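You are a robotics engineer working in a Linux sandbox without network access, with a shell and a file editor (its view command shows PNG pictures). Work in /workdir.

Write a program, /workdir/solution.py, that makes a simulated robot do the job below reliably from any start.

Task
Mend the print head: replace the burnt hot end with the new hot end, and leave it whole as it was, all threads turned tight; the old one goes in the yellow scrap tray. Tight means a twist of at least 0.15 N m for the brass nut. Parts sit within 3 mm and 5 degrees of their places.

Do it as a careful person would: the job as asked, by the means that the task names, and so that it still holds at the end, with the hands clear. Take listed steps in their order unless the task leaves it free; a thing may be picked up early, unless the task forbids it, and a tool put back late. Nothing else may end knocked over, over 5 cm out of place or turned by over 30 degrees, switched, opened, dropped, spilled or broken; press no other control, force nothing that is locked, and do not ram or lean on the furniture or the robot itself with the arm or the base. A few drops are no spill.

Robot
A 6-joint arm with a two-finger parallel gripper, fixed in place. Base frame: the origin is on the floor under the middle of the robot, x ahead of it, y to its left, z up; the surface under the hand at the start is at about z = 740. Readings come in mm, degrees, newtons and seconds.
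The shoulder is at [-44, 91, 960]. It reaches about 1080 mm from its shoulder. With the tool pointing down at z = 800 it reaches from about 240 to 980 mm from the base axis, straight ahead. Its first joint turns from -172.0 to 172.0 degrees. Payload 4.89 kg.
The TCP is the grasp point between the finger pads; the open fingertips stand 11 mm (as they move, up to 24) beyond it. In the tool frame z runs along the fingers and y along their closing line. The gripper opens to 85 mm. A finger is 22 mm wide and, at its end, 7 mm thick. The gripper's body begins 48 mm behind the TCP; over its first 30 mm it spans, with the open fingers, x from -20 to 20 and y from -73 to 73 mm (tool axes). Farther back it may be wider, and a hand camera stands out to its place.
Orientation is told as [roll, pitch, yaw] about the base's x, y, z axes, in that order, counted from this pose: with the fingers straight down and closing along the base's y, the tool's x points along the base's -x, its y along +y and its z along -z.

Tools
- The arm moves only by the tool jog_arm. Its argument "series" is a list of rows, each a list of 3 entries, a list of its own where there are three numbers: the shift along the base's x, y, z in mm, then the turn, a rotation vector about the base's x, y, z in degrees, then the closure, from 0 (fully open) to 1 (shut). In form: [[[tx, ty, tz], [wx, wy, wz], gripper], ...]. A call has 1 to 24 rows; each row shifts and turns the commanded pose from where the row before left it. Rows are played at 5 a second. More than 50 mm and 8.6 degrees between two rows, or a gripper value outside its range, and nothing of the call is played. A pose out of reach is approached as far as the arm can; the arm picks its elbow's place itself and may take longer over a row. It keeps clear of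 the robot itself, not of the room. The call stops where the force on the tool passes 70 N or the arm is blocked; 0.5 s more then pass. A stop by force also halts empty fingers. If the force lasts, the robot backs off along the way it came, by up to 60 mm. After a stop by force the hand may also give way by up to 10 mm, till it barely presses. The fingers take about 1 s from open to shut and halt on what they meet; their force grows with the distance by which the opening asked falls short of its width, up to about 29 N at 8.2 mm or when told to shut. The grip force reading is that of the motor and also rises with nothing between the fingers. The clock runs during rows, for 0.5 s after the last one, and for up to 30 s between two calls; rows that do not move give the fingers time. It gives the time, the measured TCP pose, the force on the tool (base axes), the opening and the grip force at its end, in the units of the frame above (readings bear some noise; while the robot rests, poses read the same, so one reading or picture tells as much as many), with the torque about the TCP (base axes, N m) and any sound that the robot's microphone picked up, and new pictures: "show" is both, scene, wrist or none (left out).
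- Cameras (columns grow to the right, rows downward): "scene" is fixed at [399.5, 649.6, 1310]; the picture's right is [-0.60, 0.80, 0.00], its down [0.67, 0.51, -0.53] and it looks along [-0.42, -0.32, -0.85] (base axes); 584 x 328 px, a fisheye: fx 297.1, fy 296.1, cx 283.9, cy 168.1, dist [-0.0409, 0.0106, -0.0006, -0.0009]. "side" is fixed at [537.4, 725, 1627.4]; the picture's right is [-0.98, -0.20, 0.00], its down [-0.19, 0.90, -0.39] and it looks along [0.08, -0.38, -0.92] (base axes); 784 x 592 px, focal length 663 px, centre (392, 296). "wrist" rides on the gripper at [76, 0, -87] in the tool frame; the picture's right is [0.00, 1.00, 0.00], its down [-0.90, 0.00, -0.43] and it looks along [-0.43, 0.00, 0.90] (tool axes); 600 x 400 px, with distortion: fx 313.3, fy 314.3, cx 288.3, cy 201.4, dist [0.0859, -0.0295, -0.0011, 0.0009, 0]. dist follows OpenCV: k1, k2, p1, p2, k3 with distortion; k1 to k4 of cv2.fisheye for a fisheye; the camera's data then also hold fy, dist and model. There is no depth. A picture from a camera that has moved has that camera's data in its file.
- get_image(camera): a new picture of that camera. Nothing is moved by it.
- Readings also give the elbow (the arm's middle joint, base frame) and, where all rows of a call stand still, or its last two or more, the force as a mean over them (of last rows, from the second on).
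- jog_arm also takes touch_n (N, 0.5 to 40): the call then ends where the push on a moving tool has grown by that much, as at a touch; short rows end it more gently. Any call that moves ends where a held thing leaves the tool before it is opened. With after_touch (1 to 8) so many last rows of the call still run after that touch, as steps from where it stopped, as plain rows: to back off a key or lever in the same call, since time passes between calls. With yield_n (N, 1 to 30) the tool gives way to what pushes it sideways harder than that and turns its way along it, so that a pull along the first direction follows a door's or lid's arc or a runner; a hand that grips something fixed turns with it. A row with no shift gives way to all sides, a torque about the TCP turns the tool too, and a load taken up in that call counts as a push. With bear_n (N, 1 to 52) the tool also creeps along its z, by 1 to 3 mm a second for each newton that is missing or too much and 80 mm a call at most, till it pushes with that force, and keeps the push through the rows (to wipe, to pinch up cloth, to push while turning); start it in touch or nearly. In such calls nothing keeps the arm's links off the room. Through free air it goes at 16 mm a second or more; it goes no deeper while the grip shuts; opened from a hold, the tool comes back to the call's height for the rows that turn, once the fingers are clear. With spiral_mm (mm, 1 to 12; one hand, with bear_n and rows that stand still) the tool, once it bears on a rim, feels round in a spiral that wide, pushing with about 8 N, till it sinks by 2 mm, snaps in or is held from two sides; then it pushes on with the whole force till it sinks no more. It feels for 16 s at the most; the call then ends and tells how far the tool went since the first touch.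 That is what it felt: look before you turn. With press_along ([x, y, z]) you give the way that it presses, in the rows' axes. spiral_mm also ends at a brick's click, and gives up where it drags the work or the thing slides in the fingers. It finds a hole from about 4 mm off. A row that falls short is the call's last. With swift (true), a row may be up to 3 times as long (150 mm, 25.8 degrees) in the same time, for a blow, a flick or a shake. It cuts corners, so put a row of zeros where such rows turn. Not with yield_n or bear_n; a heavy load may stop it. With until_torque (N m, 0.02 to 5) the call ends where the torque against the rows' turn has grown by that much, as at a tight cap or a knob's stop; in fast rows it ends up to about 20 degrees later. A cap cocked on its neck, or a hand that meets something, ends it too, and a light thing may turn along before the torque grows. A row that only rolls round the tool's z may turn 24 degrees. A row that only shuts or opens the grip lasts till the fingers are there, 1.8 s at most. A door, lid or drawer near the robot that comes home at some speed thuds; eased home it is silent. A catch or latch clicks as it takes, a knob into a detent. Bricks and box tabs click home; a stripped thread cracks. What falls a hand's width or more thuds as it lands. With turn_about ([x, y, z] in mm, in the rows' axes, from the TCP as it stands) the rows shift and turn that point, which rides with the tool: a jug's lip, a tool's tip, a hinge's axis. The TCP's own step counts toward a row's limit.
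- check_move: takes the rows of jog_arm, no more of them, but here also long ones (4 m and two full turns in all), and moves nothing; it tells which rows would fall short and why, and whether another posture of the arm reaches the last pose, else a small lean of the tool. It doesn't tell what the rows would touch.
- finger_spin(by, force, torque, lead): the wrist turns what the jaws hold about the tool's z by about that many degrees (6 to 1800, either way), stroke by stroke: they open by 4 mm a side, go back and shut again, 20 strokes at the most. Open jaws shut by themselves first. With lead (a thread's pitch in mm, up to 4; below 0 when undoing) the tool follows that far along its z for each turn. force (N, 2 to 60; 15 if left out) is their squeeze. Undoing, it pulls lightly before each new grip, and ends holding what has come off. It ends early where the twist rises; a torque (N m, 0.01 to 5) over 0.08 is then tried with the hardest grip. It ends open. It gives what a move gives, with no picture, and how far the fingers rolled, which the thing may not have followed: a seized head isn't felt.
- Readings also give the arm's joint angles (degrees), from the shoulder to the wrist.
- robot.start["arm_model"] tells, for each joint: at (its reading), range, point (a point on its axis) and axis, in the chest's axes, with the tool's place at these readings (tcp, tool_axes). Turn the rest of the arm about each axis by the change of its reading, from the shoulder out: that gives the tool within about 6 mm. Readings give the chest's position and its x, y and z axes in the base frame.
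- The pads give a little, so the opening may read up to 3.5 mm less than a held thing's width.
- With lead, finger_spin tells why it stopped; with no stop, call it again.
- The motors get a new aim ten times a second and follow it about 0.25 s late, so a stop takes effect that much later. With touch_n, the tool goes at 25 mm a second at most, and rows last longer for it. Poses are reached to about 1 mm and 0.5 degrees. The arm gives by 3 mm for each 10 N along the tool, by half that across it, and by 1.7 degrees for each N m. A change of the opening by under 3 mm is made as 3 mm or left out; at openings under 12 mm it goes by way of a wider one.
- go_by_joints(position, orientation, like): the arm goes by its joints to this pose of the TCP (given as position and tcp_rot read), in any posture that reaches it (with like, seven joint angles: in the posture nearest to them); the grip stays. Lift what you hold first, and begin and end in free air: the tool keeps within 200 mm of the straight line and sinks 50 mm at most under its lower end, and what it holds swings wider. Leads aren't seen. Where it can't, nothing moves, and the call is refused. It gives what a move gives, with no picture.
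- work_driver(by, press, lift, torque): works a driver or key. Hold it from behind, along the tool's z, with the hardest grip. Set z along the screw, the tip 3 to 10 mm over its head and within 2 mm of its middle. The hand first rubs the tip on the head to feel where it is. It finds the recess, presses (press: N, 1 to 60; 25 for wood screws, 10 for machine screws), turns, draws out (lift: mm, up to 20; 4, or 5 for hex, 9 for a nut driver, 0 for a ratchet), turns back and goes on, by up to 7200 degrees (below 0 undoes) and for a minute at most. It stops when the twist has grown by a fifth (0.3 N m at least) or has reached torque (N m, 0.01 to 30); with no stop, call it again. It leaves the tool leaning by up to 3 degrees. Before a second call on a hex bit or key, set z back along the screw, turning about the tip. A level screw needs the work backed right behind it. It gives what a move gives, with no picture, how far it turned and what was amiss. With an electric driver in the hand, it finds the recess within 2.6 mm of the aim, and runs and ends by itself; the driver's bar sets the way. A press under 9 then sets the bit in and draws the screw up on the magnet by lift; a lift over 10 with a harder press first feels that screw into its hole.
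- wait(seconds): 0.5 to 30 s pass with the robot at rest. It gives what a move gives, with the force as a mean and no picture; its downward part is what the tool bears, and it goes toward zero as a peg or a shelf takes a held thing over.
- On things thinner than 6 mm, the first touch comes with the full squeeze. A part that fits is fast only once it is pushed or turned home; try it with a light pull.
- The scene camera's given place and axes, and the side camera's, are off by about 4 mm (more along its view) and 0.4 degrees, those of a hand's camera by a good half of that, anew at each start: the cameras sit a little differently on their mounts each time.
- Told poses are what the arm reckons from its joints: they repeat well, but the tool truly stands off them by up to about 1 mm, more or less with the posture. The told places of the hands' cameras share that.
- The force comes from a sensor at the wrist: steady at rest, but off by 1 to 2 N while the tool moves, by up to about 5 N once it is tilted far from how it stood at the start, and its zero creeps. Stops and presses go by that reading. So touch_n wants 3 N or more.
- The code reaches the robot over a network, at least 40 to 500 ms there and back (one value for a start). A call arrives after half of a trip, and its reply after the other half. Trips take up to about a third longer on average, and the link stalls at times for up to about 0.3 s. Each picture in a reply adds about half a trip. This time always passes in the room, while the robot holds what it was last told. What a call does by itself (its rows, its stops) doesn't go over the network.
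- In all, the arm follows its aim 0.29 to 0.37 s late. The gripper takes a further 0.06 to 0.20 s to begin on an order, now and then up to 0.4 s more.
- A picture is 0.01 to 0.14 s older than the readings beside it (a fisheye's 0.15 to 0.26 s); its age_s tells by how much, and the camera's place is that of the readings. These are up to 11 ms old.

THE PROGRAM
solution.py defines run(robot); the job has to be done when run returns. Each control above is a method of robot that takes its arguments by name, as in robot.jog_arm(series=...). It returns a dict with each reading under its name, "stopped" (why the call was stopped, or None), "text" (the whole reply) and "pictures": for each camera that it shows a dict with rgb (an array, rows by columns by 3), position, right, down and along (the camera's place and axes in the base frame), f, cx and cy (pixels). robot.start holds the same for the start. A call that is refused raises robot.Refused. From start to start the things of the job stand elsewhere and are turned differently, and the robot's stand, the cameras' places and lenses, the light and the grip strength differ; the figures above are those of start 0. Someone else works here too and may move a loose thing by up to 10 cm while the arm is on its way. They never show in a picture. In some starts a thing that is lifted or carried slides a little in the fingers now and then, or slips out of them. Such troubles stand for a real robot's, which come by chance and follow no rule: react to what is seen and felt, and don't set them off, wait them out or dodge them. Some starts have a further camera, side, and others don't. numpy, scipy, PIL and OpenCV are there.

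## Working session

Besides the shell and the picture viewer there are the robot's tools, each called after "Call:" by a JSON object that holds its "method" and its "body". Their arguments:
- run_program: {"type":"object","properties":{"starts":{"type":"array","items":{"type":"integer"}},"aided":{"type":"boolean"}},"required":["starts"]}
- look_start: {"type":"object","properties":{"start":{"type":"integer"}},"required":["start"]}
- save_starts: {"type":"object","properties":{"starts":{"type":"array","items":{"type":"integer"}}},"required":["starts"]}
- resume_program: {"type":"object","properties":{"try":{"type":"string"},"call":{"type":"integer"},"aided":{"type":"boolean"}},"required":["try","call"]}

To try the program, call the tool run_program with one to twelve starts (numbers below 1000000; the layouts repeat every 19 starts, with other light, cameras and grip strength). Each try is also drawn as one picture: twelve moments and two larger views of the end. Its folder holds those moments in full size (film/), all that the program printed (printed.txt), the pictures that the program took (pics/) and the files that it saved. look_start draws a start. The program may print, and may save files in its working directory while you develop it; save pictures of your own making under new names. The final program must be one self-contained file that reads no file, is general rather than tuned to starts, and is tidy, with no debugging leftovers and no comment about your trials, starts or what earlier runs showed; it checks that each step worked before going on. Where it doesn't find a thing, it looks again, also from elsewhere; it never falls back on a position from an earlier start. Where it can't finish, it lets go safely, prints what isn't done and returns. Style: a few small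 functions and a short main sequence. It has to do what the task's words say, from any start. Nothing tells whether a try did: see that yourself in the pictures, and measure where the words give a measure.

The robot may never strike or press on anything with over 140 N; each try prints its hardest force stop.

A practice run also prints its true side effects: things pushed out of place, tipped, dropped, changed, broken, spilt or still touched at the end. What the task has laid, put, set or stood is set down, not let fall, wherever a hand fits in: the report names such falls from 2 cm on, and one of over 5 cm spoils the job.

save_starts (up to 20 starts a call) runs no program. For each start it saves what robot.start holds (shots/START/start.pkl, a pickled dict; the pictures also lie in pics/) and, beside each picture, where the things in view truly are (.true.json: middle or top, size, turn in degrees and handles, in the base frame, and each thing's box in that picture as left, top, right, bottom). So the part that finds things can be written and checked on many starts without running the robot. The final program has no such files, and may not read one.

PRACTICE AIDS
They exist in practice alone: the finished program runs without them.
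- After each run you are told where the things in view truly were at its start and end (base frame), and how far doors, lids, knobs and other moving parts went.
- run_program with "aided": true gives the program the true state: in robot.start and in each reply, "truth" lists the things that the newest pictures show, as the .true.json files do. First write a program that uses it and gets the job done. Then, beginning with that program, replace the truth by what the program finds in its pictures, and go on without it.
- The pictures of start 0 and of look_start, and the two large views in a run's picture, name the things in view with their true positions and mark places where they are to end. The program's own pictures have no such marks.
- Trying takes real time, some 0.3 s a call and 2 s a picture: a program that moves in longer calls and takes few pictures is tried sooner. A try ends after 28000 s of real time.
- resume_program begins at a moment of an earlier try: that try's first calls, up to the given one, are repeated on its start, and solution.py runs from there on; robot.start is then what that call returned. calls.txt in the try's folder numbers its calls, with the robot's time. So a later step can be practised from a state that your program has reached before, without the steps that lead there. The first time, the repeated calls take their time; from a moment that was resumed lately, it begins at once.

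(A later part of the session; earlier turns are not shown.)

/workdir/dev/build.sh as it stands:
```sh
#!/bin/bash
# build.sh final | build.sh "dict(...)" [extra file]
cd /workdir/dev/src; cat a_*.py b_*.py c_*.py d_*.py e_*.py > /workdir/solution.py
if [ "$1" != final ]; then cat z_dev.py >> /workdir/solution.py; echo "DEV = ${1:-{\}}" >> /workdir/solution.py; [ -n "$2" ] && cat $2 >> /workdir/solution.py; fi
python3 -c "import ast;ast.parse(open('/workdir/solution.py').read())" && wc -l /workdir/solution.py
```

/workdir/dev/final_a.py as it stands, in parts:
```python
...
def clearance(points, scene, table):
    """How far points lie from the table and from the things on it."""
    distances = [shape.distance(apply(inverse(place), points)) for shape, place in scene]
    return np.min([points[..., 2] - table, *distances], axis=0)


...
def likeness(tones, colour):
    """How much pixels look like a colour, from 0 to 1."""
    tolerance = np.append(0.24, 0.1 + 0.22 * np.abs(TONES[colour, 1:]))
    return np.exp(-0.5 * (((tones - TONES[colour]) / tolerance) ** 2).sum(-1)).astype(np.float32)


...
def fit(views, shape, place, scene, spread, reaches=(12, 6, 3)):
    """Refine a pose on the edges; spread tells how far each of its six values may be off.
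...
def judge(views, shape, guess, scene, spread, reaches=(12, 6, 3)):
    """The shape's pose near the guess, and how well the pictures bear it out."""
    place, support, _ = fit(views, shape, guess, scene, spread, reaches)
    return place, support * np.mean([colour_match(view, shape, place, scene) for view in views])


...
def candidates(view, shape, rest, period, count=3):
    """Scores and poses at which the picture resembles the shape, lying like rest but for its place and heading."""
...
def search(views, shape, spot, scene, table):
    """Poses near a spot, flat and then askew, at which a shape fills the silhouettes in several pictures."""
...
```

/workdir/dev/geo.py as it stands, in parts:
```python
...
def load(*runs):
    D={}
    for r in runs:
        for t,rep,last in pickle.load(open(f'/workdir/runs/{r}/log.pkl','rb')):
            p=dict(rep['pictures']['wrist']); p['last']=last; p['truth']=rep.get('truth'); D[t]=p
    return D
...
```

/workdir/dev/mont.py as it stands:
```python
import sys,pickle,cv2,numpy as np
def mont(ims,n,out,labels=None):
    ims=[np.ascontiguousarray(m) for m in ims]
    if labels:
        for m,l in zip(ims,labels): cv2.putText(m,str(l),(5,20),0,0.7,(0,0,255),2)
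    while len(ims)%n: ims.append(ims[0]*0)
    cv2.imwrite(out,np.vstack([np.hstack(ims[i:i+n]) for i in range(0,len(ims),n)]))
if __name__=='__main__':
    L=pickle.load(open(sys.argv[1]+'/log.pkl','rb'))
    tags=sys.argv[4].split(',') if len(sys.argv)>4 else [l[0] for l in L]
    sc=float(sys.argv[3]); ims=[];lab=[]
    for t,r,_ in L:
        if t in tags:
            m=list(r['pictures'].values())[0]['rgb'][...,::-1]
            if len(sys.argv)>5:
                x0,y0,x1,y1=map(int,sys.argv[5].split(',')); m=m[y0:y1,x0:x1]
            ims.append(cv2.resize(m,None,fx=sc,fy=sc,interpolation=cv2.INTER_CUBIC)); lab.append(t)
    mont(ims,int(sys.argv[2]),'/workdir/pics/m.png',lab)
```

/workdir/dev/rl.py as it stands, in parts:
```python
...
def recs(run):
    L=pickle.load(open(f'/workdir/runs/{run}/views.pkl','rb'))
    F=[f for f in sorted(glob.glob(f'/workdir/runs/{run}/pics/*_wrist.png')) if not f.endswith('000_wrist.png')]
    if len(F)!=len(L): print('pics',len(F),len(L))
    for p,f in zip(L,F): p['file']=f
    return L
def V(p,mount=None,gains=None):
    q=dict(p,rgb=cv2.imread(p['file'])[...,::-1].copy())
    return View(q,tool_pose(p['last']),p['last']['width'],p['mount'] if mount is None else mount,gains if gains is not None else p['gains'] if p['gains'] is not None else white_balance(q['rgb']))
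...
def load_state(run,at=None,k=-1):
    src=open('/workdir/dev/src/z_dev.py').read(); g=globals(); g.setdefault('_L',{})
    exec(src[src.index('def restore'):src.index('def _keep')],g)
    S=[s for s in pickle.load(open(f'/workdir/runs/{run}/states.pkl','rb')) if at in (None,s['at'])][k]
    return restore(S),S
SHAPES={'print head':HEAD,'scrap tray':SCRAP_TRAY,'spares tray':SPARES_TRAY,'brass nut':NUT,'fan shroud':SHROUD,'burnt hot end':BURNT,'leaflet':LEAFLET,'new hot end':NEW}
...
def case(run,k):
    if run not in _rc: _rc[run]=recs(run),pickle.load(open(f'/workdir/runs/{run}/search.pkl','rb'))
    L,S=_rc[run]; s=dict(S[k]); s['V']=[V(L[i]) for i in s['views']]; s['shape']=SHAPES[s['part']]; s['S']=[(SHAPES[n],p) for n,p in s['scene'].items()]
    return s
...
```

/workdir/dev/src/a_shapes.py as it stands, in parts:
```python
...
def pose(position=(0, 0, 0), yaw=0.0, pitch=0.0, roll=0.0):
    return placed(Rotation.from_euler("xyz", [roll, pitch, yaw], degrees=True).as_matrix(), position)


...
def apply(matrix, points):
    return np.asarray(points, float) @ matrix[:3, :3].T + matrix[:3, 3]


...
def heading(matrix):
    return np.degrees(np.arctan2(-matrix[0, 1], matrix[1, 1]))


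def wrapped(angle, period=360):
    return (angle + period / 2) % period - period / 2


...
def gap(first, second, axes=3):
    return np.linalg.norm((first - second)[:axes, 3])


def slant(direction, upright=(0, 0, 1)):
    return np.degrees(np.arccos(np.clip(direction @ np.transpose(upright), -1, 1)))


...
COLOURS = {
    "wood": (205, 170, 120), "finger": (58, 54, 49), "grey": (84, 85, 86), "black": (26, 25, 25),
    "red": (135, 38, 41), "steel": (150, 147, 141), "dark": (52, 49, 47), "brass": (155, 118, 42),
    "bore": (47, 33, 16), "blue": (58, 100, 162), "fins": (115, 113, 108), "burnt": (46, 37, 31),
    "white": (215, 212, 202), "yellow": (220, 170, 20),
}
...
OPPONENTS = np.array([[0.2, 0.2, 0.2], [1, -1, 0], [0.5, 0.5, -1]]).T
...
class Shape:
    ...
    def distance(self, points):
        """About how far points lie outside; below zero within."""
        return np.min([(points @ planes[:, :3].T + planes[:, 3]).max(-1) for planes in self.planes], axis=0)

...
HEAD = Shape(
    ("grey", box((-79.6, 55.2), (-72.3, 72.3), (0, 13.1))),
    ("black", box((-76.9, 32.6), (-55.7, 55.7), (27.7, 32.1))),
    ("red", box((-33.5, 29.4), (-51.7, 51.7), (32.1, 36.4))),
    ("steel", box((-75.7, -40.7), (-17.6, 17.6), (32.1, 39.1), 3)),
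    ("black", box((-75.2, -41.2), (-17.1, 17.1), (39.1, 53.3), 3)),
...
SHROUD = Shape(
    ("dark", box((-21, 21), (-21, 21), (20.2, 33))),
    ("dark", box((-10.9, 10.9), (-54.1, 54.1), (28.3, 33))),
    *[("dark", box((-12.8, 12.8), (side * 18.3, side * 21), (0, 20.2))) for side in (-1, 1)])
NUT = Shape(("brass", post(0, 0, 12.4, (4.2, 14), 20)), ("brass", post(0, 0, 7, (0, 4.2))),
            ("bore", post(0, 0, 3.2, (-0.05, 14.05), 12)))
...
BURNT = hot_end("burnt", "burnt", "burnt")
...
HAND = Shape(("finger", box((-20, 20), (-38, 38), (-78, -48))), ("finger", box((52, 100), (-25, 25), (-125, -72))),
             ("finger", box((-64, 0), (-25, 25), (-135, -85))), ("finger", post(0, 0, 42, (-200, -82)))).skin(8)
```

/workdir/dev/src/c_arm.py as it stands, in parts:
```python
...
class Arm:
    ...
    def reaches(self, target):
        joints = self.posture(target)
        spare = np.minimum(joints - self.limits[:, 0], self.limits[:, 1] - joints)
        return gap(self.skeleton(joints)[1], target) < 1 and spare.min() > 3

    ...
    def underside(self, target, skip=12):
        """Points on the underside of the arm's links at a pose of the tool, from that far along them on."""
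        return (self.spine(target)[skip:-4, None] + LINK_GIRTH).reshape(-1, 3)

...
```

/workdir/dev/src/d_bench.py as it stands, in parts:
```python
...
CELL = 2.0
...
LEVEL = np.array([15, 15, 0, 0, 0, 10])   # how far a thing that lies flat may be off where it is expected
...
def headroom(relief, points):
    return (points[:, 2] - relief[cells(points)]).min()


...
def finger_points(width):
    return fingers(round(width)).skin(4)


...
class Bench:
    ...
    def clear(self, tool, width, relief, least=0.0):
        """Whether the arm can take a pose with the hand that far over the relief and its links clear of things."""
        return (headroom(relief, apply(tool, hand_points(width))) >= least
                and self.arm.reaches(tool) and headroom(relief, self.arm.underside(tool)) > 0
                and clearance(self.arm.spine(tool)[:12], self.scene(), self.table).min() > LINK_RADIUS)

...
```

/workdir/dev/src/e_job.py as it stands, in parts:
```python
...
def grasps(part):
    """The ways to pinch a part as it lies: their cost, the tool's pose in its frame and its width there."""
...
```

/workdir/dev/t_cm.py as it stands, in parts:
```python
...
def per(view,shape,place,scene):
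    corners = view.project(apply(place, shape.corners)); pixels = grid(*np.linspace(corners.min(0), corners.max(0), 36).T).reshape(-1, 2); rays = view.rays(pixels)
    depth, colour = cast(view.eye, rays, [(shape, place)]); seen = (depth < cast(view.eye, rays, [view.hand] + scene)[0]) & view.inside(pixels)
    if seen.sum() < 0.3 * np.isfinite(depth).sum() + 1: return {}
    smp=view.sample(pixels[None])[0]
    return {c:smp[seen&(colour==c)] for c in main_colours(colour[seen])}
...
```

```bash
cd /workdir; dev/lg 033_start67 116 130 | cut -c1-135
```

```text
116 ra.set_width t431 [794.8,423.3,825] [-0.1,0,29.7] F [-0.4,-0.3,0.3] w 56.3  
117 seen_at.look PIC
  J fan shroud (795.1,423.3,740.4|-60 t0) q 0.43 moved 0.2 true yaw -60 t0 err [-0.9,1.3,0.9]
118 ra.feel t434 [795,423.4,785.8] [-0.1,0,29.7] F [-0.1,-0.1,0.3] w 56.3  
119 seen_at.look PIC
  J fan shroud (795.1,423.4,740.4|-60 t0) q 0.48 moved 0.1 true yaw -60 t0 err [-0.9,1.4,0.9]
120 take_hold.set_width t436 [795,423.4,786.1] [-0.1,0,29.7] F [0,-0.1,0.4] w 42.0  
121 grab.take_hold t438 [794.8,423.5,800.7] [-0.1,0,29.7] F [0,-0.5,-0.2] w 42.0  
122 insert.travel t443 [652.3,427.3,851.5] [0,-0.1,165.8] F [0.2,-0.7,0.2] w 42.0  
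123 insert.look PIC
      hold fan shroud [0.3,-0.8,5.9] [-0.4,0.5,0] true yaw 76 t0 err [-0.1,1.8,1.1]
  J print head (652.9,428.2,740.4|76 t0) q 0.46 moved 0.3 true yaw 76 t0 err [-0.1,1.4,0.5]
124 set_down.travel t448 [796.6,423.2,826.2] [-0.7,-0.5,29.7] F [-0.3,-0.3,-0.3] w 42.0  
125 set_down.feel t453 [796.6,423.4,792] [-0.2,-0.6,29.8] F [0.1,0.2,0.6] w 42.0 STOP TOUCH
126 let_go.set_width t454 [796.6,423.4,792.1] [-0.2,-0.6,29.8] F [0.1,0.2,0.2] w 56.0  
127 set_down.let_go t456 [796.5,423.2,822.3] [-0.2,-0.6,29.8] F [-0.2,0,-0.2] w 56.0  
128 set_down.locate t457 [796.4,423.2,861.8] [-0.2,-0.6,29.8] F [0.3,-0.5,-0.6] w 55.7  
129 locate.set_width t458 [796.5,423.2,862.1] [-0.2,-0.6,30.3] F [0.3,-0.2,-0.3] w 85.1  
130 look_at.travel t462 [767.2,406.5,1000.4] [-0.2,-0.6,30.3] F [0.2,-0.5,-0.3] w 85.1  
```

```bash
cd /workdir; dev/build.sh "dict(drop=0.45, most=1, parts='brass fan burnt new', seed=5)"
```

```text
1476 /workdir/solution.py
```

Call:
{"method": "run_program", "body": {"starts": [87,81,69,70,71,72,73,74], "aided": true}}

```text
start 87: the program ran to its end; ended at 67 s after 21 calls; force stops 0; side effects: none; picture: runs/034_start87/film.png
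truly, at the start (base frame, mm): spare print head middle [692.0, 630.0, 780.0], turned 136.0 degrees; new hot end middle [722.0, 421.0, 755.0], turned 142.0 degrees; fan shroud middle [701.0, 639.0, 795.0], turned 136.0 degrees; brass nut middle [670.0, 669.0, 819.0], turned 136.0 degrees; burnt hot end middle [703.0, 642.0, 787.0], turned 136.0 degrees; yellow scrap tray top [491.0, 724.0, 744.0], turned 122.0 degrees
truly, at the end (base frame, mm): spare print head middle [692.0, 630.0, 780.0], turned 136.0 degrees; new hot end middle [722.0, 421.0, 755.0], turned 142.0 degrees; fan shroud middle [701.0, 639.0, 795.0], turned 136.0 degrees; brass nut middle [670.0, 669.0, 819.0], turned 136.0 degrees; burnt hot end middle [703.0, 642.0, 787.0], turned 136.0 degrees; yellow scrap tray top [491.0, 724.0, 744.0], turned 122.0 degrees; leaflet middle [417.0, 372.0, 873.0], turned 139.0 degrees
The print head is not mended: the print head was not found
t 67 cpu 8 pics 6

start 81: the program ran to its end; ended at 909 s after 256 calls; force stops 0; side effects: none; picture: runs/034_start81/film.png
truly, at the start (base frame, mm): spare print head middle [627.0, 552.0, 780.0], turned 171.0 degrees; new hot end middle [695.0, 329.0, 755.0], turned 150.0 degrees; fan shroud middle [629.0, 564.0, 795.0], turned 171.0 degrees; brass nut middle [587.0, 571.0, 819.0], turned 171.0 degrees; burnt hot end middle [630.0, 568.0, 787.0], turned 171.0 degrees; yellow scrap tray top [427.0, 607.0, 744.0], turned 131.0 degrees; leaflet middle [368.0, 282.0, 873.0], turned 136.0 degrees; spares tray middle [700.0, 336.0, 746.0], turned 150.0 degrees
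truly, at the end (base frame, mm): spare print head middle [627.0, 552.0, 780.0], turned 171.0 degrees; new hot end middle [630.0, 568.0, 787.0], turned 171.0 degrees; fan shroud middle [629.0, 564.0, 795.0], turned 171.0 degrees; brass nut middle [587.0, 571.0, 819.0], turned -31.0 degrees; burnt hot end middle [397.0, 595.0, 755.0], turned 1.0 degrees; yellow scrap tray top [428.0, 607.0, 744.0], turned 131.0 degrees; yellow scrap tray middle [428.0, 607.0, 752.0], turned 131.0 degrees; spares tray middle [700.0, 336.0, 746.0], turned 150.0 degrees; leaflet middle [368.0, 282.0, 873.0], turned 136.0 degrees
t 909 cpu 39 pics 60 leaflet err 10 0 drop@53 drop@130 spiral new drop@172

start 69: the program ran to its end; ended at 1335 s after 412 calls; force stops 0; side effects: none; picture: runs/034_start69/film.png
truly, at the start (base frame, mm): spare print head middle [543.0, 443.0, 780.0], turned 103.0 degrees; new hot end middle [697.0, 321.0, 755.0], turned 135.0 degrees; fan shroud middle [555.0, 446.0, 795.0], turned 103.0 degrees; brass nut middle [545.0, 488.0, 819.0], turned 103.0 degrees; burnt hot end middle [558.0, 447.0, 787.0], turned 103.0 degrees; yellow scrap tray top [416.0, 589.0, 744.0], turned 135.0 degrees; yellow scrap tray middle [416.0, 589.0, 752.0], turned 135.0 degrees; yellow t-shirt middle [231.0, 800.0, 771.0], its own corners (two of the hem, then the upper outer ends) [[187.0, 796.0, 742.0], [236.0, 829.0, 741.0], [269.0, 883.0, 741.0], [223.0, 740.0, 741.0]], the middle of its top edge [281.0, 828.0, 762.0], 20% lying open; leaflet middle [364.0, 301.0, 873.0], turned 138.0 degrees
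truly, at the end (base frame, mm): spare print head middle [543.0, 443.0, 780.0], turned 103.0 degrees; new hot end middle [558.0, 447.0, 787.0], turned 104.0 degrees; fan shroud middle [555.0, 446.0, 795.0], turned 103.0 degrees; brass nut middle [545.0, 488.0, 819.0], turned 113.0 degrees; burnt hot end middle [414.0, 576.0, 755.0], turned 130.0 degrees; yellow scrap tray top [417.0, 589.0, 744.0], turned 135.0 degrees; yellow scrap tray middle [417.0, 589.0, 752.0], turned 135.0 degrees; leaflet middle [364.0, 301.0, 873.0], turned 138.0 degrees; spares tray middle [703.0, 327.0, 746.0], turned 135.0 degrees
t 1335 cpu 82 pics 96 drop@42 drop@86 drop@129 drop@158 drop@226 drop@367

start 70: the program ran to its end; ended at 1301 s after 436 calls; force stops 0; side effects: none; picture: runs/034_start70/film.png
truly, at the start (base frame, mm): spare print head middle [532.0, 368.0, 780.0], turned 105.0 degrees; new hot end middle [698.0, 272.0, 755.0], turned 143.0 degrees; fan shroud middle [543.0, 371.0, 795.0], turned 105.0 degrees; brass nut middle [532.0, 413.0, 819.0], turned 105.0 degrees; burnt hot end middle [547.0, 372.0, 787.0], turned 105.0 degrees; yellow scrap tray top [446.0, 558.0, 744.0], turned 120.0 degrees; leaflet middle [376.0, 172.0, 873.0], turned 137.0 degrees; spares tray middle [703.0, 278.0, 746.0], turned 143.0 degrees
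truly, at the end (base frame, mm): spare print head middle [531.0, 368.0, 780.0], turned 106.0 degrees; new hot end middle [546.0, 373.0, 787.0], turned -72.0 degrees; fan shroud middle [543.0, 371.0, 795.0], turned 106.0 degrees; brass nut middle [531.0, 413.0, 819.0], turned -63.0 degrees; burnt hot end middle [445.0, 559.0, 755.0], turned 146.0 degrees; yellow scrap tray top [445.0, 560.0, 744.0], turned 120.0 degrees; yellow scrap tray middle [445.0, 560.0, 752.0], turned 120.0 degrees; spares tray middle [703.0, 278.0, 746.0], turned 143.0 degrees; leaflet middle [376.0, 172.0, 873.0], turned 137.0 degrees
t 1301 cpu 107 pics 97 drop@46 drop@98 drop@171 spiral new drop@244 drop@387

start 71: the program ran to its end; ended at 1174 s after 415 calls; force stops 0; side effects: none; picture: runs/034_start71/film.png
truly, at the start (base frame, mm): spare print head middle [560.0, 420.0, 780.0], turned 118.0 degrees; new hot end middle [740.0, 287.0, 755.0], turned 153.0 degrees; fan shroud middle [571.0, 426.0, 795.0], turned 118.0 degrees; brass nut middle [551.0, 464.0, 819.0], turned 118.0 degrees; burnt hot end middle [574.0, 428.0, 787.0], turned 118.0 degrees; yellow scrap tray top [448.0, 564.0, 744.0], turned 153.0 degrees; leaflet middle [396.0, 255.0, 873.0], turned 136.0 degrees; yellow scrap tray middle [448.0, 564.0, 752.0], turned 153.0 degrees; yellow t-shirt middle [266.0, 764.0, 771.0], its own corners (two of the hem, then the upper outer ends) [[223.0, 760.0, 742.0], [271.0, 794.0, 741.0], [304.0, 848.0, 741.0], [258.0, 704.0, 741.0]], the middle of its top edge [317.0, 793.0, 762.0], 20% lying open
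truly, at the end (base frame, mm): spare print head middle [560.0, 420.0, 780.0], turned 118.0 degrees; new hot end middle [574.0, 428.0, 787.0], turned 118.0 degrees; fan shroud middle [656.0, 582.0, 761.0], turned 89.0 degrees; brass nut middle [707.0, 491.0, 747.0], turned -92.0 degrees; burnt hot end middle [447.0, 563.0, 755.0], turned 145.0 degrees; yellow scrap tray top [447.0, 564.0, 744.0], turned 153.0 degrees; yellow scrap tray middle [447.0, 564.0, 752.0], turned 153.0 degrees; spares tray middle [744.0, 294.0, 746.0], turned 153.0 degrees; leaflet middle [396.0, 255.0, 873.0], turned 136.0 degrees
The print head is not mended: the fan shroud is not fitted
t 1174 cpu 139 pics 92 drop@39 drop@134

start 72: the program ran to its end; ended at 1246 s after 421 calls; force stops 0; side effects: none; picture: runs/034_start72/film.png
truly, at the start (base frame, mm): spare print head middle [605.0, 565.0, 780.0], turned 129.0 degrees; new hot end middle [771.0, 439.0, 755.0], turned 157.0 degrees; fan shroud middle [614.0, 573.0, 795.0], turned 129.0 degrees; brass nut middle [587.0, 606.0, 819.0], turned 129.0 degrees; burnt hot end middle [617.0, 575.0, 787.0], turned 129.0 degrees; yellow scrap tray top [479.0, 693.0, 744.0], turned 139.0 degrees; leaflet middle [401.0, 411.0, 873.0], turned 130.0 degrees; spares tray middle [774.0, 447.0, 746.0], turned 157.0 degrees
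truly, at the end (base frame, mm): spare print head middle [605.0, 565.0, 780.0], turned 129.0 degrees; new hot end middle [617.0, 574.0, 787.0], turned -52.0 degrees; fan shroud middle [614.0, 572.0, 795.0], turned 128.0 degrees; brass nut middle [587.0, 606.0, 819.0], turned 53.0 degrees; burnt hot end middle [481.0, 694.0, 755.0], turned -31.0 degrees; yellow scrap tray top [480.0, 694.0, 744.0], turned 140.0 degrees; yellow scrap tray middle [480.0, 694.0, 752.0], turned 140.0 degrees; leaflet middle [401.0, 411.0, 873.0], turned 130.0 degrees; spares tray middle [774.0, 447.0, 746.0], turned 157.0 degrees
t 1246 cpu 82 pics 95 drop@45 drop@95 drop@151 drop@210 spiral new drop@302 drop@374

start 73: the program ran to its end; ended at 1907 s after 659 calls; force stops 0; side effects: none; picture: runs/034_start73/film.png
truly, at the start (base frame, mm): spare print head middle [509.0, 469.0, 780.0], turned 147.0 degrees; new hot end middle [666.0, 380.0, 755.0], turned 135.0 degrees; fan shroud middle [516.0, 479.0, 795.0], turned 147.0 degrees; brass nut middle [480.0, 502.0, 819.0], turned 147.0 degrees; burnt hot end middle [518.0, 482.0, 787.0], turned 147.0 degrees; yellow scrap tray top [400.0, 633.0, 744.0], turned 152.0 degrees; leaflet middle [332.0, 324.0, 873.0], turned 133.0 degrees; spares tray middle [671.0, 385.0, 746.0], turned 135.0 degrees; yellow scrap tray middle [400.0, 633.0, 752.0], turned 152.0 degrees
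truly, at the end (base frame, mm): spare print head middle [509.0, 470.0, 780.0], turned 148.0 degrees; new hot end middle [517.0, 483.0, 787.0], turned 149.0 degrees; fan shroud middle [515.0, 480.0, 795.0], turned 148.0 degrees; brass nut middle [479.0, 503.0, 819.0], turned -31.0 degrees; burnt hot end middle [398.0, 639.0, 755.0], turned 152.0 degrees; yellow scrap tray top [398.0, 639.0, 744.0], turned 151.0 degrees; leaflet middle [332.0, 324.0, 873.0], turned 133.0 degrees; yellow scrap tray middle [398.0, 639.0, 752.0], turned 151.0 degrees; spares tray middle [672.0, 385.0, 746.0], turned 135.0 degrees
t 1907 cpu 147 pics 154 drop@55 drop@315 moved yellow scrap tray@316 drop@396 drop@530

start 74: the program ran to its end; ended at 1133 s after 323 calls; force stops 0; side effects: none; picture: runs/034_start74/film.png
truly, at the start (base frame, mm): spare print head middle [610.0, 428.0, 780.0], turned 149.0 degrees; new hot end middle [782.0, 332.0, 755.0], turned 141.0 degrees; fan shroud middle [616.0, 439.0, 795.0], turned 149.0 degrees; brass nut middle [579.0, 461.0, 819.0], turned 149.0 degrees; burnt hot end middle [618.0, 442.0, 787.0], turned 149.0 degrees; yellow scrap tray top [488.0, 603.0, 744.0], turned 145.0 degrees; leaflet middle [461.0, 269.0, 873.0], turned 141.0 degrees; yellow scrap tray middle [488.0, 603.0, 752.0], turned 145.0 degrees
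truly, at the end (base frame, mm): spare print head middle [610.0, 428.0, 780.0], turned 149.0 degrees; new hot end middle [619.0, 442.0, 787.0], turned -32.0 degrees; fan shroud middle [616.0, 439.0, 795.0], turned 149.0 degrees; brass nut middle [579.0, 461.0, 819.0], turned 126.0 degrees; burnt hot end middle [484.0, 593.0, 755.0], turned 137.0 degrees; yellow scrap tray top [486.0, 599.0, 744.0], turned 145.0 degrees; leaflet middle [461.0, 269.0, 873.0], turned 141.0 degrees; yellow scrap tray middle [486.0, 599.0, 752.0], turned 145.0 degrees; spares tray middle [787.0, 338.0, 746.0], turned 141.0 degrees
t 1132 cpu 65 pics 74 drop@40 drop@85 drop@160 moved yellow scrap tray@161 drop@190 spiral new
```

```bash
cd /workdir; dev/lg 034_start87 0 30 travel | cut -c1-125; dev/ev 034_start71 034_start73; python3 - <<'E'
import cv2,glob,numpy as np
F=sorted(glob.glob('runs/034_start87/pics/*_wrist.png'))[1:]
ims=[cv2.resize(cv2.imread(f),(480,320)) for f in F]
cv2.imwrite('/tmp/m.png',np.vstack([np.hstack(ims[i:i+3]) for i in range(0,6,3)]))
E
```

```text
4 overviews.look PIC
  J print head (699.4,635.8,740.0|46 t0) q 0.15 moved 2.6 true yaw 46 t0 err [-1.1,-3,0.1]
  J scrap tray (488,719.7,740.0|31 t0) q 0.48 moved 11.9 
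  J scrap tray (477.9,723.2,740.0|121 t0) q 0.29 moved 9.3 
  J scrap tray (501.3,719.8,740.0|-178 t0) q 0.13 moved 12.2 
  J spares tray (723.9,423.6,740.0|52 t0) q 0.44 moved 4.4 
  J spares tray (724.6,413.4,740.0|142 t0) q 0.24 moved 13.9 
  J spares tray (726.9,438.9,740.0|97 t0) q 0.06 moved 8.2 
6 overviews.look PIC
9 overviews.look PIC
11 overviews.look PIC
15 overviews.look PIC
20 overviews.look PIC
21 withdraw t67 [162.1,384.5,1150.2] [-0.2,0,54.8] F [-0.2,0.5,-0.1] w 85.1  
== 034_start71
39 DROP ('nut','put_aside') [574,469,853] 0.0
55 S 0 nut (623,520,739|68 t0) q58,58 T -173 t0 err [1,0,0]
134 DROP ('shroud','refit') [611,498,824] 0.0
149 S 1 shroud (566,606,772|137 t180) q43,43 T -43 t180 err [0,0,0]
149   G 42 56 tilt 35 cost 228 up [-1,0,0] lay 55
175 S 2 shroud (630,594,761|-58 t90) q34,34 T -238 t90 err [0,0,0]
175   G 42 56 tilt 0 cost 200 up [-1,0,0] lay 0
199 S 3 shroud (638,582,761|-0 t90) q44,44 T 0 t90 err [1,0,0]
199   G 42 56 tilt 0 cost 200 up [-1,0,0] lay 0
223 S 4 shroud (639,582,761|179 t90) q44,43 T -1 t90 err [1,0,0]
223   G 42 56 tilt 0 cost 200 up [-1,0,0] lay 0
248 S 5 shroud (639,582,761|179 t90) q44,44 T -1 t90 err [1,0,0]
248   G 42 56 tilt 0 cost 200 up [-1,0,0] lay 0
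272 S 6 shroud (640,582,761|179 t90) q43,43 T -1 t90 err [1,0,0]
272   G 42 56 tilt 0 cost 200 up [-1,0,0] lay 0
296 S 7 shroud (639,582,760|-1 t90) q44,44 T -1 t90 err [1,0,0]
296   G 42 56 tilt 0 cost 200 up [-1,0,0] lay 0
319 S 8 shroud (639,582,761|-1 t90) q44,44 T -1 t90 err [0,0,0]
319   G 42 56 tilt 0 cost 200 up [-1,0,0] lay 0
344 S 9 shroud (605,604,760|-178 t90) q43,43 T 2 t90 err [1,0,0]
344   G 42 56 tilt 5 cost 203 up [-1,0,0] lay 5
367 S 10 shroud (638,582,760|179 t90) q43,44 T 0 t90 err [1,0,0]
367   G 42 56 tilt 0 cost 200 up [-1,0,0] lay 0
390 S 11 shroud (638,582,760|-1 t90) q44,44 T -1 t90 err [1,0,0]
390   G 42 56 tilt 0 cost 200 up [-1,0,0] lay 0
414 S 12 shroud (640,582,760|-1 t90) q45,45 T -1 t90 err [0,0,0]
== 034_start73
55 DROP ('shroud','put_aside') [551,494,852] 0.0
70 S 0 shroud (514,478,840|57 t180) q32,36 T 57 t0 err [-1,0,28]
70   G 42 56 tilt 40 cost 225 up [-1,0,0] lay 50
93 S 1 shroud (515,478,839|-123 t180) q33,34 T 57 t0 err [-1,0,28]
93   G 42 56 tilt 35 cost 228 up [-1,0,0] lay 55
114 S 2 shroud (514,478,840|57 t180) q [0.33,0] T 57 t0 err [-1,0,28]
114   G 42 56 tilt 35 cost 228 up [-1,0,0] lay 55
137 S 3 shroud (514,478,839|57 t180) q34,34 T 57 t0 err [-1,0,28]
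137   G 42 56 tilt 35 cost 228 up [-1,0,0] lay 55
158 S 4 shroud (515,478,840|57 t180) q32,37 T 57 t0 err [-1,0,28]
158   G 42 56 tilt 40 cost 225 up [-1,0,0] lay 50
181 S 5 shroud (515,478,840|-123 t180) q33,33 T 57 t0 err [-1,0,28]
181   G 42 56 tilt 35 cost 228 up [-1,0,0] lay 55
204 S 6 shroud (515,478,840|57 t180) q34,34 T 57 t0 err [-1,0,28]
204   G 42 56 tilt 40 cost 225 up [-1,0,0] lay 50
225 S 7 shroud (514,478,840|57 t180) q33,34 T 57 t0 err [-1,0,28]
225   G 42 56 tilt 40 cost 225 up [-1,0,0] lay 50
246 S 8 shroud (515,478,839|-123 t180) q34,33 T 57 t0 err [-1,0,28]
246   G 42 56 tilt 35 cost 228 up [-1,0,0] lay 55
268 S 9 shroud (514,478,840|57 t180) q33,39 T 57 t0 err [-1,0,28]
268   G 42 56 tilt 35 cost 228 up [-1,0,0] lay 55
289 S 10 shroud (514,478,778|57 t0) q [0,0.37] T 57 t0 err [-1,0,0]
315 DROP ('burnt','scrap') [435,572,830] 0.0
315 MOVED yellow scrap tray [400,633,752] 152 -> [397,637,752] 150.0
331 S 11 burnt (418,530,750|179 t90) q41,42 T -139 t100 err [0,0,0]
331   G 22 36 tilt 10 cost 5 up [0,1,0] lay 10
352 S 12 burnt (377,474,750|45 t90) q24,26 T 43 t77 err [-1,0,0]
352   G 22 36 tilt 5 cost 2 up [0,-1,0] lay 5
380 S 13 burnt (395,635,755|63 t0) q16,16 T 62 t79 err [0,0,0]
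396 DROP ('new','refit') [514,477,830] 0.0
411 S 14 new (495,495,789|150 t90) q22,26 T 58 t56 err [-1,0,0]
411   G 60 74 tilt 50 cost 20 up [0,0,-1] lay 40
434 S 15 new (495,494,789|-30 t90) q23,28 T 57 t57 err [0,0,0]
434   G 60 74 tilt 45 cost 23 up [0,0,-1] lay 45
455 S 16 new (494,494,790|-126 t124) q28,22 T 54 t59 err [0,0,0]
455   G 60 74 tilt 46 cost 5 up [0,0,1] lay 10
479 S 17 new (729,219,750|-163 t180) q26,26 T 18 t0 err [-1,0,0]
530 DROP ('nut','refit') [554,572,803] 0.0
545 S 18 nut (569,587,739|-41 t0) q45,45 T -209 t0 err [0,0,0]
580 S 19 nut (426,362,751|-143 t90) q [0,0] T 40 t90 err [0,-1,0]
580   G 25 39 tilt 10 cost 205 up [-1,0,0] lay 10
603 S 20 nut (676,554,751|149 t90) q43,43 T -211 t90 err [0,0,0]
603   G 25 39 tilt 40 cost 35 up [0,0,1] lay 50
626 S 21 nut (605,599,739|108 t0) q48,48 T 40 t0 err [0,0,0]
```

View /tmp/m.png

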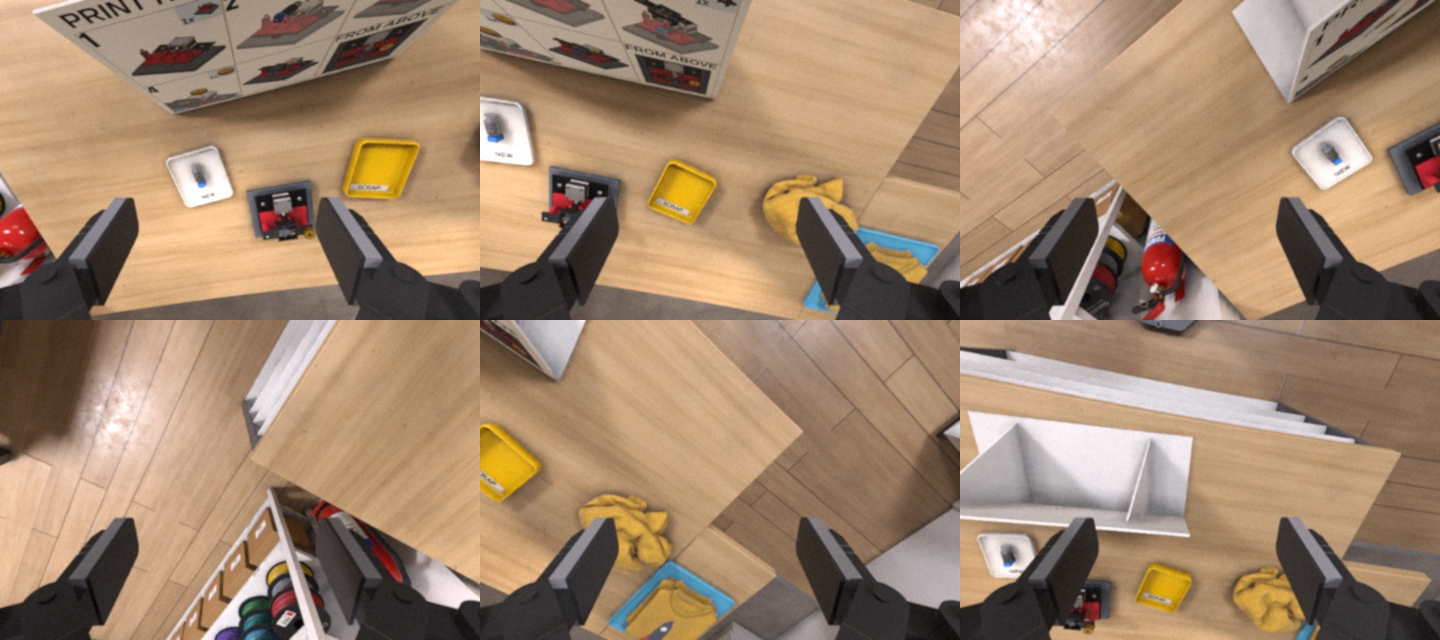

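```bash
cd /workdir/dev; cat > t_first.py <<'E'
from rl import *
from multiprocessing import Pool
exec(open('t_cm.py').read().split('TN=')[0].split('Pool\n')[1])
def work(run):
    L=recs(run); v=V(L[0]); out=[run]
    for name in ('print head','scrap tray','spares tray'):
        sh=SHAPES[name]; C=list(candidates(v,sh,pose((0,0,740)),360 if sh is HEAD else 180))
        J=[(judge([v],sh,g,[],LEVEL),s) for s,g in C if s>0.25]
        if not J: out.append(f'none {C[0][0]:.2f}'); continue
        (p,q),s=max(J,key=lambda j:j[0][1]); sup=fit([v],sh,p,[],LEVEL)[1]
        out.append(f'{q:.2f}')
        if sh is HEAD:
            d=per(v,sh,p,[]); S=[(SHROUD,p@pose((0,0,39))),(NUT,p@pose((0,43.1,72))),(BURNT,p@pose((0,0,47)))]
            hq=q; out.append(f's{s:.2f} sup{sup:.2f} '+' '.join(f'{list(COLOURS)[c]}{likeness(np.log(x)@OPPONENTS,c).mean():.2f}' for c,x in d.items())+f' dressed {judge([v],sh,p,S,LEVEL)[1]:.2f} 2nd {sorted([j[0][1] for j in J]+[0])[-2]:.2f} |')
    return out
runs=[f.split('/')[-2] for f in sorted(glob.glob('/workdir/runs/0[23][0-9]_*/views.pkl')) if f.split('/')[-2][:3] in('023','024','025','033','034')]
with Pool(2) as P: R=P.map(work,runs)
R.sort(key=lambda r:r[1])
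for r in R[:12]+R[14::6]: print(*r)
print(sorted(r[-2] for r in R)[:8],sorted(r[-1] for r in R)[:8])
E
OMP_NUM_THREADS=1 python3 t_first.py; ./lg 034_start71 175 200 "J \|look_at\|PIC" | cut -c1-130
```

```text
034_start87 0.15 s0.27 sup0.60 grey0.46 black0.26 red0.44 steel0.46 dressed 0.19 2nd 0.00 | 0.48 0.44
025_start46 0.18 s0.34 sup0.65 grey0.52 black0.60 red0.28 dressed 0.38 2nd 0.00 | 0.50 0.51
025_start48 0.18 s0.35 sup0.67 grey0.63 black0.64 red0.26 dressed 0.41 2nd 0.00 | 0.35 0.68
023_start10 0.19 s0.36 sup0.70 grey0.65 black0.61 red0.27 dressed 0.45 2nd 0.04 | 0.40 0.69
024_start10 0.19 s0.35 sup0.69 grey0.65 black0.63 red0.27 dressed 0.44 2nd 0.00 | 0.40 0.69
033_start57 0.19 s0.38 sup0.63 grey0.69 black0.65 red0.30 dressed 0.46 2nd 0.03 | 0.52 0.70
033_start61 0.19 s0.36 sup0.69 grey0.61 black0.63 red0.28 dressed 0.44 2nd 0.08 | 0.43 0.75
025_start38 0.20 s0.37 sup0.66 grey0.67 black0.65 red0.31 dressed 0.49 2nd 0.03 | 0.54 0.66
033_start65 0.20 s0.32 sup0.64 grey0.40 black0.57 red0.31 dressed 0.28 2nd 0.00 | 0.54 0.44
033_start67 0.20 s0.36 sup0.70 grey0.64 black0.62 red0.29 dressed 0.47 2nd 0.05 | 0.41 0.66
033_start64 0.23 s0.41 sup0.66 grey0.76 black0.61 red0.36 dressed 0.46 2nd 0.06 | 0.47 0.77
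033_start66 0.23 s0.35 sup0.60 grey0.55 black0.52 red0.39 dressed 0.35 2nd 0.07 | 0.37 0.66
034_start69 0.24 s0.40 sup0.71 grey0.70 black0.68 red0.34 steel0.84 dressed 0.55 2nd 0.05 | 0.48 0.74
023_start12 0.26 s0.40 sup0.71 grey0.71 black0.63 red0.36 dressed 0.50 2nd 0.05 | 0.42 0.69
034_start73 0.26 s0.41 sup0.66 grey0.67 black0.64 red0.39 dressed 0.50 2nd 0.08 | 0.40 0.68
025_start44 0.28 s0.40 sup0.65 grey0.63 black0.58 red0.44 dressed 0.45 2nd 0.07 | 0.52 0.71
023_start11 0.32 s0.43 sup0.63 grey0.69 black0.59 red0.50 dressed 0.45 2nd 0.07 | 0.46 0.74
['0.35', '0.37', '0.40', '0.40', '0.40', '0.41', '0.42', '0.43'] ['0.44', '0.44', '0.51', '0.60', '0.63', '0.63', '0.65', '0.66']
   ## search 2 fan shroud (630.3,594,761.1|-58 t90) q [0.34,0.34] true yaw -238 t90 err [0.5,-0.1,0.1] 2s
   ## grasp fan shroud w 42 56.0 tilt 0 cost 200 up [-1,0,0] laytilt 0 6s
176 grab.set_width t562 [620.2,648.9,842.1] [-0.1,0,-86.9] F [-0.5,-0.1,0.5] w 55.9  
177 grab.travel t568 [624.5,609.7,812.3] [0,-0.1,91] F [-0.4,0,0.5] w 55.9  
178 grab.travel t570 [625.4,603.4,812.3] [0,-0.1,122] F [-0.9,0.2,0.8] w 55.9  
179 grab.settle t571 [625.1,602.1,792.8] [0,-0.1,122.5] F [-0.2,-0.2,0.5] w 55.9  
180 grab.feel t573 [625,602.3,773.8] [0,-0.1,122.5] F [-0.6,-0.2,0.3] w 55.9  
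181 take_hold.set_width t575 [625,602.3,773.8] [0,-0.1,122.5] F [-0.6,0,0.3] w 42.2  
182 grab.take_hold t577 [625.3,602.7,788.4] [0,-0.1,122.5] F [-0.9,-0.5,0.1] w 42.2  
183 set_down.travel t581 [647.7,581.6,808.6] [0.3,0.3,-0.5] F [-1.1,-0.2,0.4] w 42.2  
184 set_down.feel t586 [647.8,581.8,773.5] [0,-0.2,-0.4] F [-0.8,-0.2,1.2] w 42.2 STOP TOUCH
185 let_go.set_width t588 [647.8,581.8,773.5] [0,-0.2,-0.4] F [-0.6,-0.1,0.9] w 55.9  
186 set_down.let_go t589 [647.7,581.9,804.1] [-0.4,0,-0.4] F [-0.6,-0.6,0.5] w 55.9  
187 set_down.locate t590 [647.6,581.9,843.6] [-0.4,0,-0.4] F [-0.4,-0.5,0.2] w 55.9  
188 locate.set_width t592 [647.7,581.9,843.8] [-0.4,0,-0.4] F [-0.5,-0.4,0] w 85.1  
      hint (670,588,740.0|-0 t0) [654,582,761]
   ## search 3 fan shroud (638.5,582.1,761.0|-0 t90) q [0.44,0.44] true yaw 0 t90 err [1,0.1,0] 3s
   ## grasp fan shroud w 42 56.0 tilt 0 cost 200 up [-1,0,0] laytilt 0 6s
200 grab.set_width t625 [667,607.6,842.6] [0.3,-0.1,-91.2] F [-0.8,-0.4,0.6] w 55.9  
```

```bash
cd /workdir/dev; cat > t_71.py <<'E'
from rl import *
import collections
for k in (2,3):
    B,S=load_state('034_start71','choose_grasp',k); part=B.shroud
    scene, relief = B.scene(part), B.relief(margin=CELL)
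    print(part.place.round(2), B.table)
    C=collections.Counter(); rows=[]
    G=[g for g in sorted(grasps(part),key=lambda g:g[0]) if g[0]<190]; print(len(G))
    for c,grasp,width in G:
        tool=part.place@grasp
        h=headroom(relief, apply(tool, HAND)); f=min(clearance(apply(tool, finger_points(o)), scene, B.table).min() for o in (width+5,width)); d=part.shape.distance(apply(grasp, finger_points(width + 3))).min()
        r=(h>2,f>-1,d>0)
        if all(r): r+=(B.arm.reaches(tool), headroom(relief,B.arm.underside(tool))>0,B.clear(tool,width,relief,-np.inf))
        C[tuple(map(int,r))]+=1; rows.append((c,width,grasp[:3,3],grasp[:3,2],slant(-tool[:3,2]),h,f,d))
    for k,v in C.items(): print(k,v)
    for r in sorted(rows,key=lambda r:-min(r[5]-2,r[6]+1,r[7]))[:4]: print(*[np.round(x,1) for x in r])
E
OMP_NUM_THREADS=1 python3 t_71.py
```

```text
[[  0.     0.     1.   638.51]
 [ -0.     1.    -0.   582.13]
 [ -1.    -0.     0.   761.04]
 [  0.     0.     0.     1.  ]] 740.0
272
(1, 1, 0) 122
(1, 0, 0) 46
(0, 1, 0) 19
(0, 0, 0) 22
(1, 1, 1, 0, 0, 0) 37
(0, 1, 1) 1
(1, 1, 1, 1, 1, 1) 20
(1, 1, 1, 1, 1, 0) 5
36.9 42 [-28.4   0.   31.2] [ 0.6  0.  -0.8] 55.0 45.8 27.9 1.5
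37.0 42 [-28.4  -0.   31.2] [ 0.6  0.  -0.8] 55.0 8.9 27.9 1.5
38.0 42 [-29.1  -0.   28.8] [ 0.7  0.  -0.7] 45.0 30.4 26.9 1.5
44.7 42 [-28.8  -0.   30.1] [ 0.6  0.  -0.8] 50.0 19.6 27.3 1.5
[[ -0.     0.01   1.   639.87]
 [  0.     1.    -0.01 582.9 ]
 [ -1.     0.    -0.   761.06]
 [  0.     0.     0.     1.  ]] 740.0
275
(1, 1, 0) 124
(0, 1, 0) 19
(1, 0, 0) 48
(0, 0, 0) 22
(1, 1, 1, 0, 0, 0) 37
(0, 1, 1) 1
(1, 1, 1, 1, 1, 1) 21
(1, 1, 1, 1, 1, 0) 3
40.0 42 [-28.8  -0.   30.1] [ 0.6  0.  -0.8] 50.0 19.6 27.3 1.5
41.6 42 [-28.4   0.   31.2] [ 0.6  0.  -0.8] 55.0 45.8 27.9 1.5
44.6 42 [-29.1  -0.   28.8] [ 0.7  0.  -0.7] 45.0 30.4 26.9 1.5
45.2 42 [-28.4  -0.   31.2] [ 0.6  0.  -0.8] 55.0 8.9 27.9 1.5
```

```bash
cd /workdir/dev; cat > t_seat.py <<'E'
from rl import *
SEAT={'brass nut':pose((0,43.1,78)),'fan shroud':pose((0,0,39)),'burnt hot end':pose((0,0,47)),'new hot end':pose((0,0,47))}
for f in sorted(glob.glob('/workdir/runs/0[123]*/search.pkl')):
    run=f.split('/')[-2]
    try: S=pickle.load(open(f,'rb'))
    except Exception: continue
    for k,s in enumerate(S):
        if 'print head' not in s.get('scene',{}) or not s.get('truth'): continue
        seat=s['scene']['print head']@SEAT[s['part']]; c=apply(seat,SHAPES[s['part']].centre)
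        d=np.subtract(s['truth']['centre'],c)
        if np.linalg.norm(d[:2])>35: continue
        try: s=case(run,k)
        except Exception as e: print(run,k,'skip'); continue
        p,q=judge(s['V'],s['shape'],seat,s['S'],np.array([1,1,4 if 'nut' in s['part'] else 1,1,1,1]),(4,3))
        print(run,k,s['part'][:9],'true off',d.round(),'dyaw',round(wrapped(s['truth']['yaw']-90-heading(seat),180)),'t',s['truth']['tilt'],f"found q {s['found'][0][1]:.2f} seated q {q:.2f} ratio {q/(s['found'][0][1]+1e-6):.2f}",gap(p,seat).round(1))
E
OMP_NUM_THREADS=1 python3 t_seat.py 2>&1 | cut -c1-140
```

```text
018_start0 0 fan shrou true off [-1. -1. -0.] dyaw 3 t 0 found q 0.48 seated q 0.00 ratio 0.00 0.1
018_start0 1 burnt hot true off [-2.  2.  0.] dyaw 1 t 0 found q 0.20 seated q 0.00 ratio 0.00 0.0
018_start2 1 fan shrou true off [ 0.  1. -1.] dyaw 1 t 0 found q 0.18 seated q 0.42 ratio 2.33 1.0
018_start3 0 brass nut true off [ 27.   8. -43.] dyaw -12 t 0 found q 0.39 seated q 0.00 ratio 0.01 1.8
020_start0 1 fan shrou true off [-1.  1. -0.] dyaw 0 t 0 found q 0.40 seated q 0.40 ratio 1.01 0.3
020_start2 0 brass nut true off [ 0.  1. -0.] dyaw 21 t 0 found q 0.44 seated q 0.44 ratio 0.99 0.5
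020_start2 3 burnt hot true off [ 1.  1. -0.] dyaw 1 t 0 found q 0.31 seated q 0.30 ratio 0.98 0.1
020_start4 0 brass nut true off [-2. -1. -1.] dyaw 37 t 0 found q 0.53 seated q 0.54 ratio 1.00 1.4
020_start4 1 burnt hot true off [-0.  0. -1.] dyaw 0 t 0 found q 0.30 seated q 0.29 ratio 0.99 0.9
020_start7 0 fan shrou true off [-0.  1. -1.] dyaw -1 t 0 found q 0.43 seated q 0.44 ratio 1.00 0.6
021_start10 2 fan shrou true off [ 3. -1. -1.] dyaw 1 t 0 found q 0.45 seated q 0.00 ratio 0.01 0.4
021_start11 3 burnt hot true off [ 1. -1. -0.] dyaw 0 t 0 found q 0.34 seated q 0.34 ratio 1.00 0.3
021_start11 4 burnt hot true off [ 1. -1. -0.] dyaw 0 t 0 found q 0.35 seated q 0.34 ratio 0.99 0.3
021_start11 5 burnt hot true off [ 1. -1. -0.] dyaw 0 t 0 found q 0.34 seated q 0.34 ratio 1.00 0.5
021_start11 6 burnt hot true off [ 1. -1. -0.] dyaw 0 t 0 found q 0.35 seated q 0.35 ratio 0.99 0.3
021_start11 7 burnt hot true off [ 1. -1. -0.] dyaw 0 t 0 found q 0.35 seated q 0.36 ratio 1.00 0.2
021_start11 8 burnt hot true off [ 1. -1. -0.] dyaw 0 t 0 found q 0.34 seated q 0.34 ratio 1.00 0.3
021_start11 9 burnt hot true off [ 2. -1. -0.] dyaw 0 t 0 found q 0.34 seated q 0.34 ratio 1.00 0.3
021_start11 10 burnt hot true off [ 1. -1. -0.] dyaw 0 t 0 found q 0.34 seated q 0.34 ratio 1.01 0.3
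021_start11 11 burnt hot true off [ 1. -1. -0.] dyaw 0 t 0 found q 0.35 seated q 0.34 ratio 0.98 0.4
021_start11 12 burnt hot true off [ 1. -1. -0.] dyaw 0 t 0 found q 0.34 seated q 0.34 ratio 0.99 0.3
021_start11 13 burnt hot true off [ 1. -1. -0.] dyaw 0 t 0 found q 0.35 seated q 0.35 ratio 1.01 0.4
021_start11 14 burnt hot true off [ 1. -1. -0.] dyaw 0 t 0 found q 0.35 seated q 0.34 ratio 0.98 0.1
021_start12 0 brass nut true off [-1. -0. -1.] dyaw 82 t 0 found q 0.50 seated q 0.50 ratio 1.00 0.5
021_start14 3 new hot e true off [17.  8. -0.] dyaw -2 t 169 found q 0.20 seated q 0.01 ratio 0.03 1.3
021_start2 2 fan shrou true off [-0.  2. -1.] dyaw 0 t 0 found q 0.51 seated q 0.01 ratio 0.01 1.2
021_start2 3 fan shrou true off [ 1. -0. -1.] dyaw 1 t 0 found q 0.49 seated q 0.01 ratio 0.01 0.5
021_start2 4 burnt hot true off [ 1.  2. -0.] dyaw 1 t 0 found q 0.26 seated q 0.29 ratio 1.09 2.6
021_start3 0 brass nut true off [ 1.  1. -7.] dyaw 0 t 0 found q 0.59 seated q 0.00 ratio 0.00 0.4
021_start3 2 burnt hot true off [1. 0. 0.] dyaw -3 t 24 found q 0.29 seated q 0.29 ratio 1.02 1.2
021_start7 0 fan shrou true off [ 0.  1. -1.] dyaw -1 t 0 found q 0.43 seated q 0.43 ratio 1.00 0.4
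021_start9 2 fan shrou true off [-0.  1. -1.] dyaw 0 t 0 found q 0.48 seated q 0.01 ratio 0.02 0.9
023_start12 0 brass nut true off [-1. -0. -1.] dyaw 78 t 0 found q 0.50 seated q 0.49 ratio 0.99 0.2
023_start12 1 fan shrou true off [-1. -1. -2.] dyaw 0 t 0 found q 0.42 seated q 0.42 ratio 1.00 0.9
023_start12 2 burnt hot true off [-2. -0. -1.] dyaw -1 t 0 found q 0.30 seated q 0.30 ratio 1.00 0.5
023_start2 3 burnt hot true off [-0.  1. -0.] dyaw 1 t 0 found q 0.30 seated q 0.31 ratio 1.01 0.4
024_start2 4 burnt hot true off [1. 2. 0.] dyaw 1 t 0 found q 0.30 seated q 0.30 ratio 0.98 0.7
024_start7 0 fan shrou true off [-0.  1. -1.] dyaw -1 t 0 found q 0.42 seated q 0.42 ratio 1.00 0.3
025_start45 0 burnt hot true off [-0.  0.  0.] dyaw 0 t 0 found q 0.29 seated q 0.29 ratio 1.00 0.4
034_start69 1 fan shrou true off [ 1.  1. -1.] dyaw 0 t 0 found q 0.46 seated q 0.46 ratio 1.00 0.4
034_start72 11 brass nut true off [ 16. -25.  -7.] dyaw 16 t 7 found q 0.33 seated q 0.00 ratio 0.02 0.6
034_start73 0 fan shrou true off [ 1.  1. -1.] dyaw 0 t 0 found q 0.32 seated q 0.40 ratio 1.24 0.9
034_start73 1 fan shrou true off [ 1.  1. -1.] dyaw 0 t 0 found q 0.33 seated q 0.41 ratio 1.23 0.6
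034_start73 2 fan shrou true off [ 1.  1. -1.] dyaw 0 t 0 found q 0.33 seated q 0.41 ratio 1.24 0.6
034_start73 3 fan shrou true off [ 1.  1. -1.] dyaw 0 t 0 found q 0.34 seated q 0.41 ratio 1.20 0.7
034_start73 4 fan shrou true off [ 1.  1. -1.] dyaw 0 t 0 found q 0.32 seated q 0.40 ratio 1.23 0.7
034_start73 5 fan shrou true off [ 1.  1. -1.] dyaw 0 t 0 found q 0.33 seated q 0.41 ratio 1.24 0.6
034_start73 6 fan shrou true off [ 1.  1. -1.] dyaw 0 t 0 found q 0.34 seated q 0.41 ratio 1.21 0.6
034_start73 7 fan shrou true off [ 1.  1. -1.] dyaw 0 t 0 found q 0.33 seated q 0.40 ratio 1.24 0.6
034_start73 8 fan shrou true off [ 1.  1. -1.] dyaw 0 t 0 found q 0.34 seated q 0.41 ratio 1.22 0.7
034_start73 9 fan shrou true off [ 1.  1. -1.] dyaw 0 t 0 found q 0.33 seated q 0.40 ratio 1.21 0.6
034_start73 10 fan shrou true off [ 1.  0. -1.] dyaw 0 t 0 found q 0.40 seated q 0.41 ratio 1.00 0.6
034_start73 14 new hot e true off [-18.  18.   3.] dyaw 1 t 56 found q 0.22 seated q 0.00 ratio 0.00 1.9
034_start73 15 new hot e true off [-19.  17.   3.] dyaw 0 t 57 found q 0.23 seated q 0.00 ratio 0.00 2.3
034_start73 16 new hot e true off [-19.  16.   3.] dyaw -4 t 59 found q 0.28 seated q 0.00 ratio 0.00 2.4
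034_start74 0 brass nut true off [-1. -0. -1.] dyaw 26 t 0 found q 0.56 seated q 0.55 ratio 0.99 0.6
```

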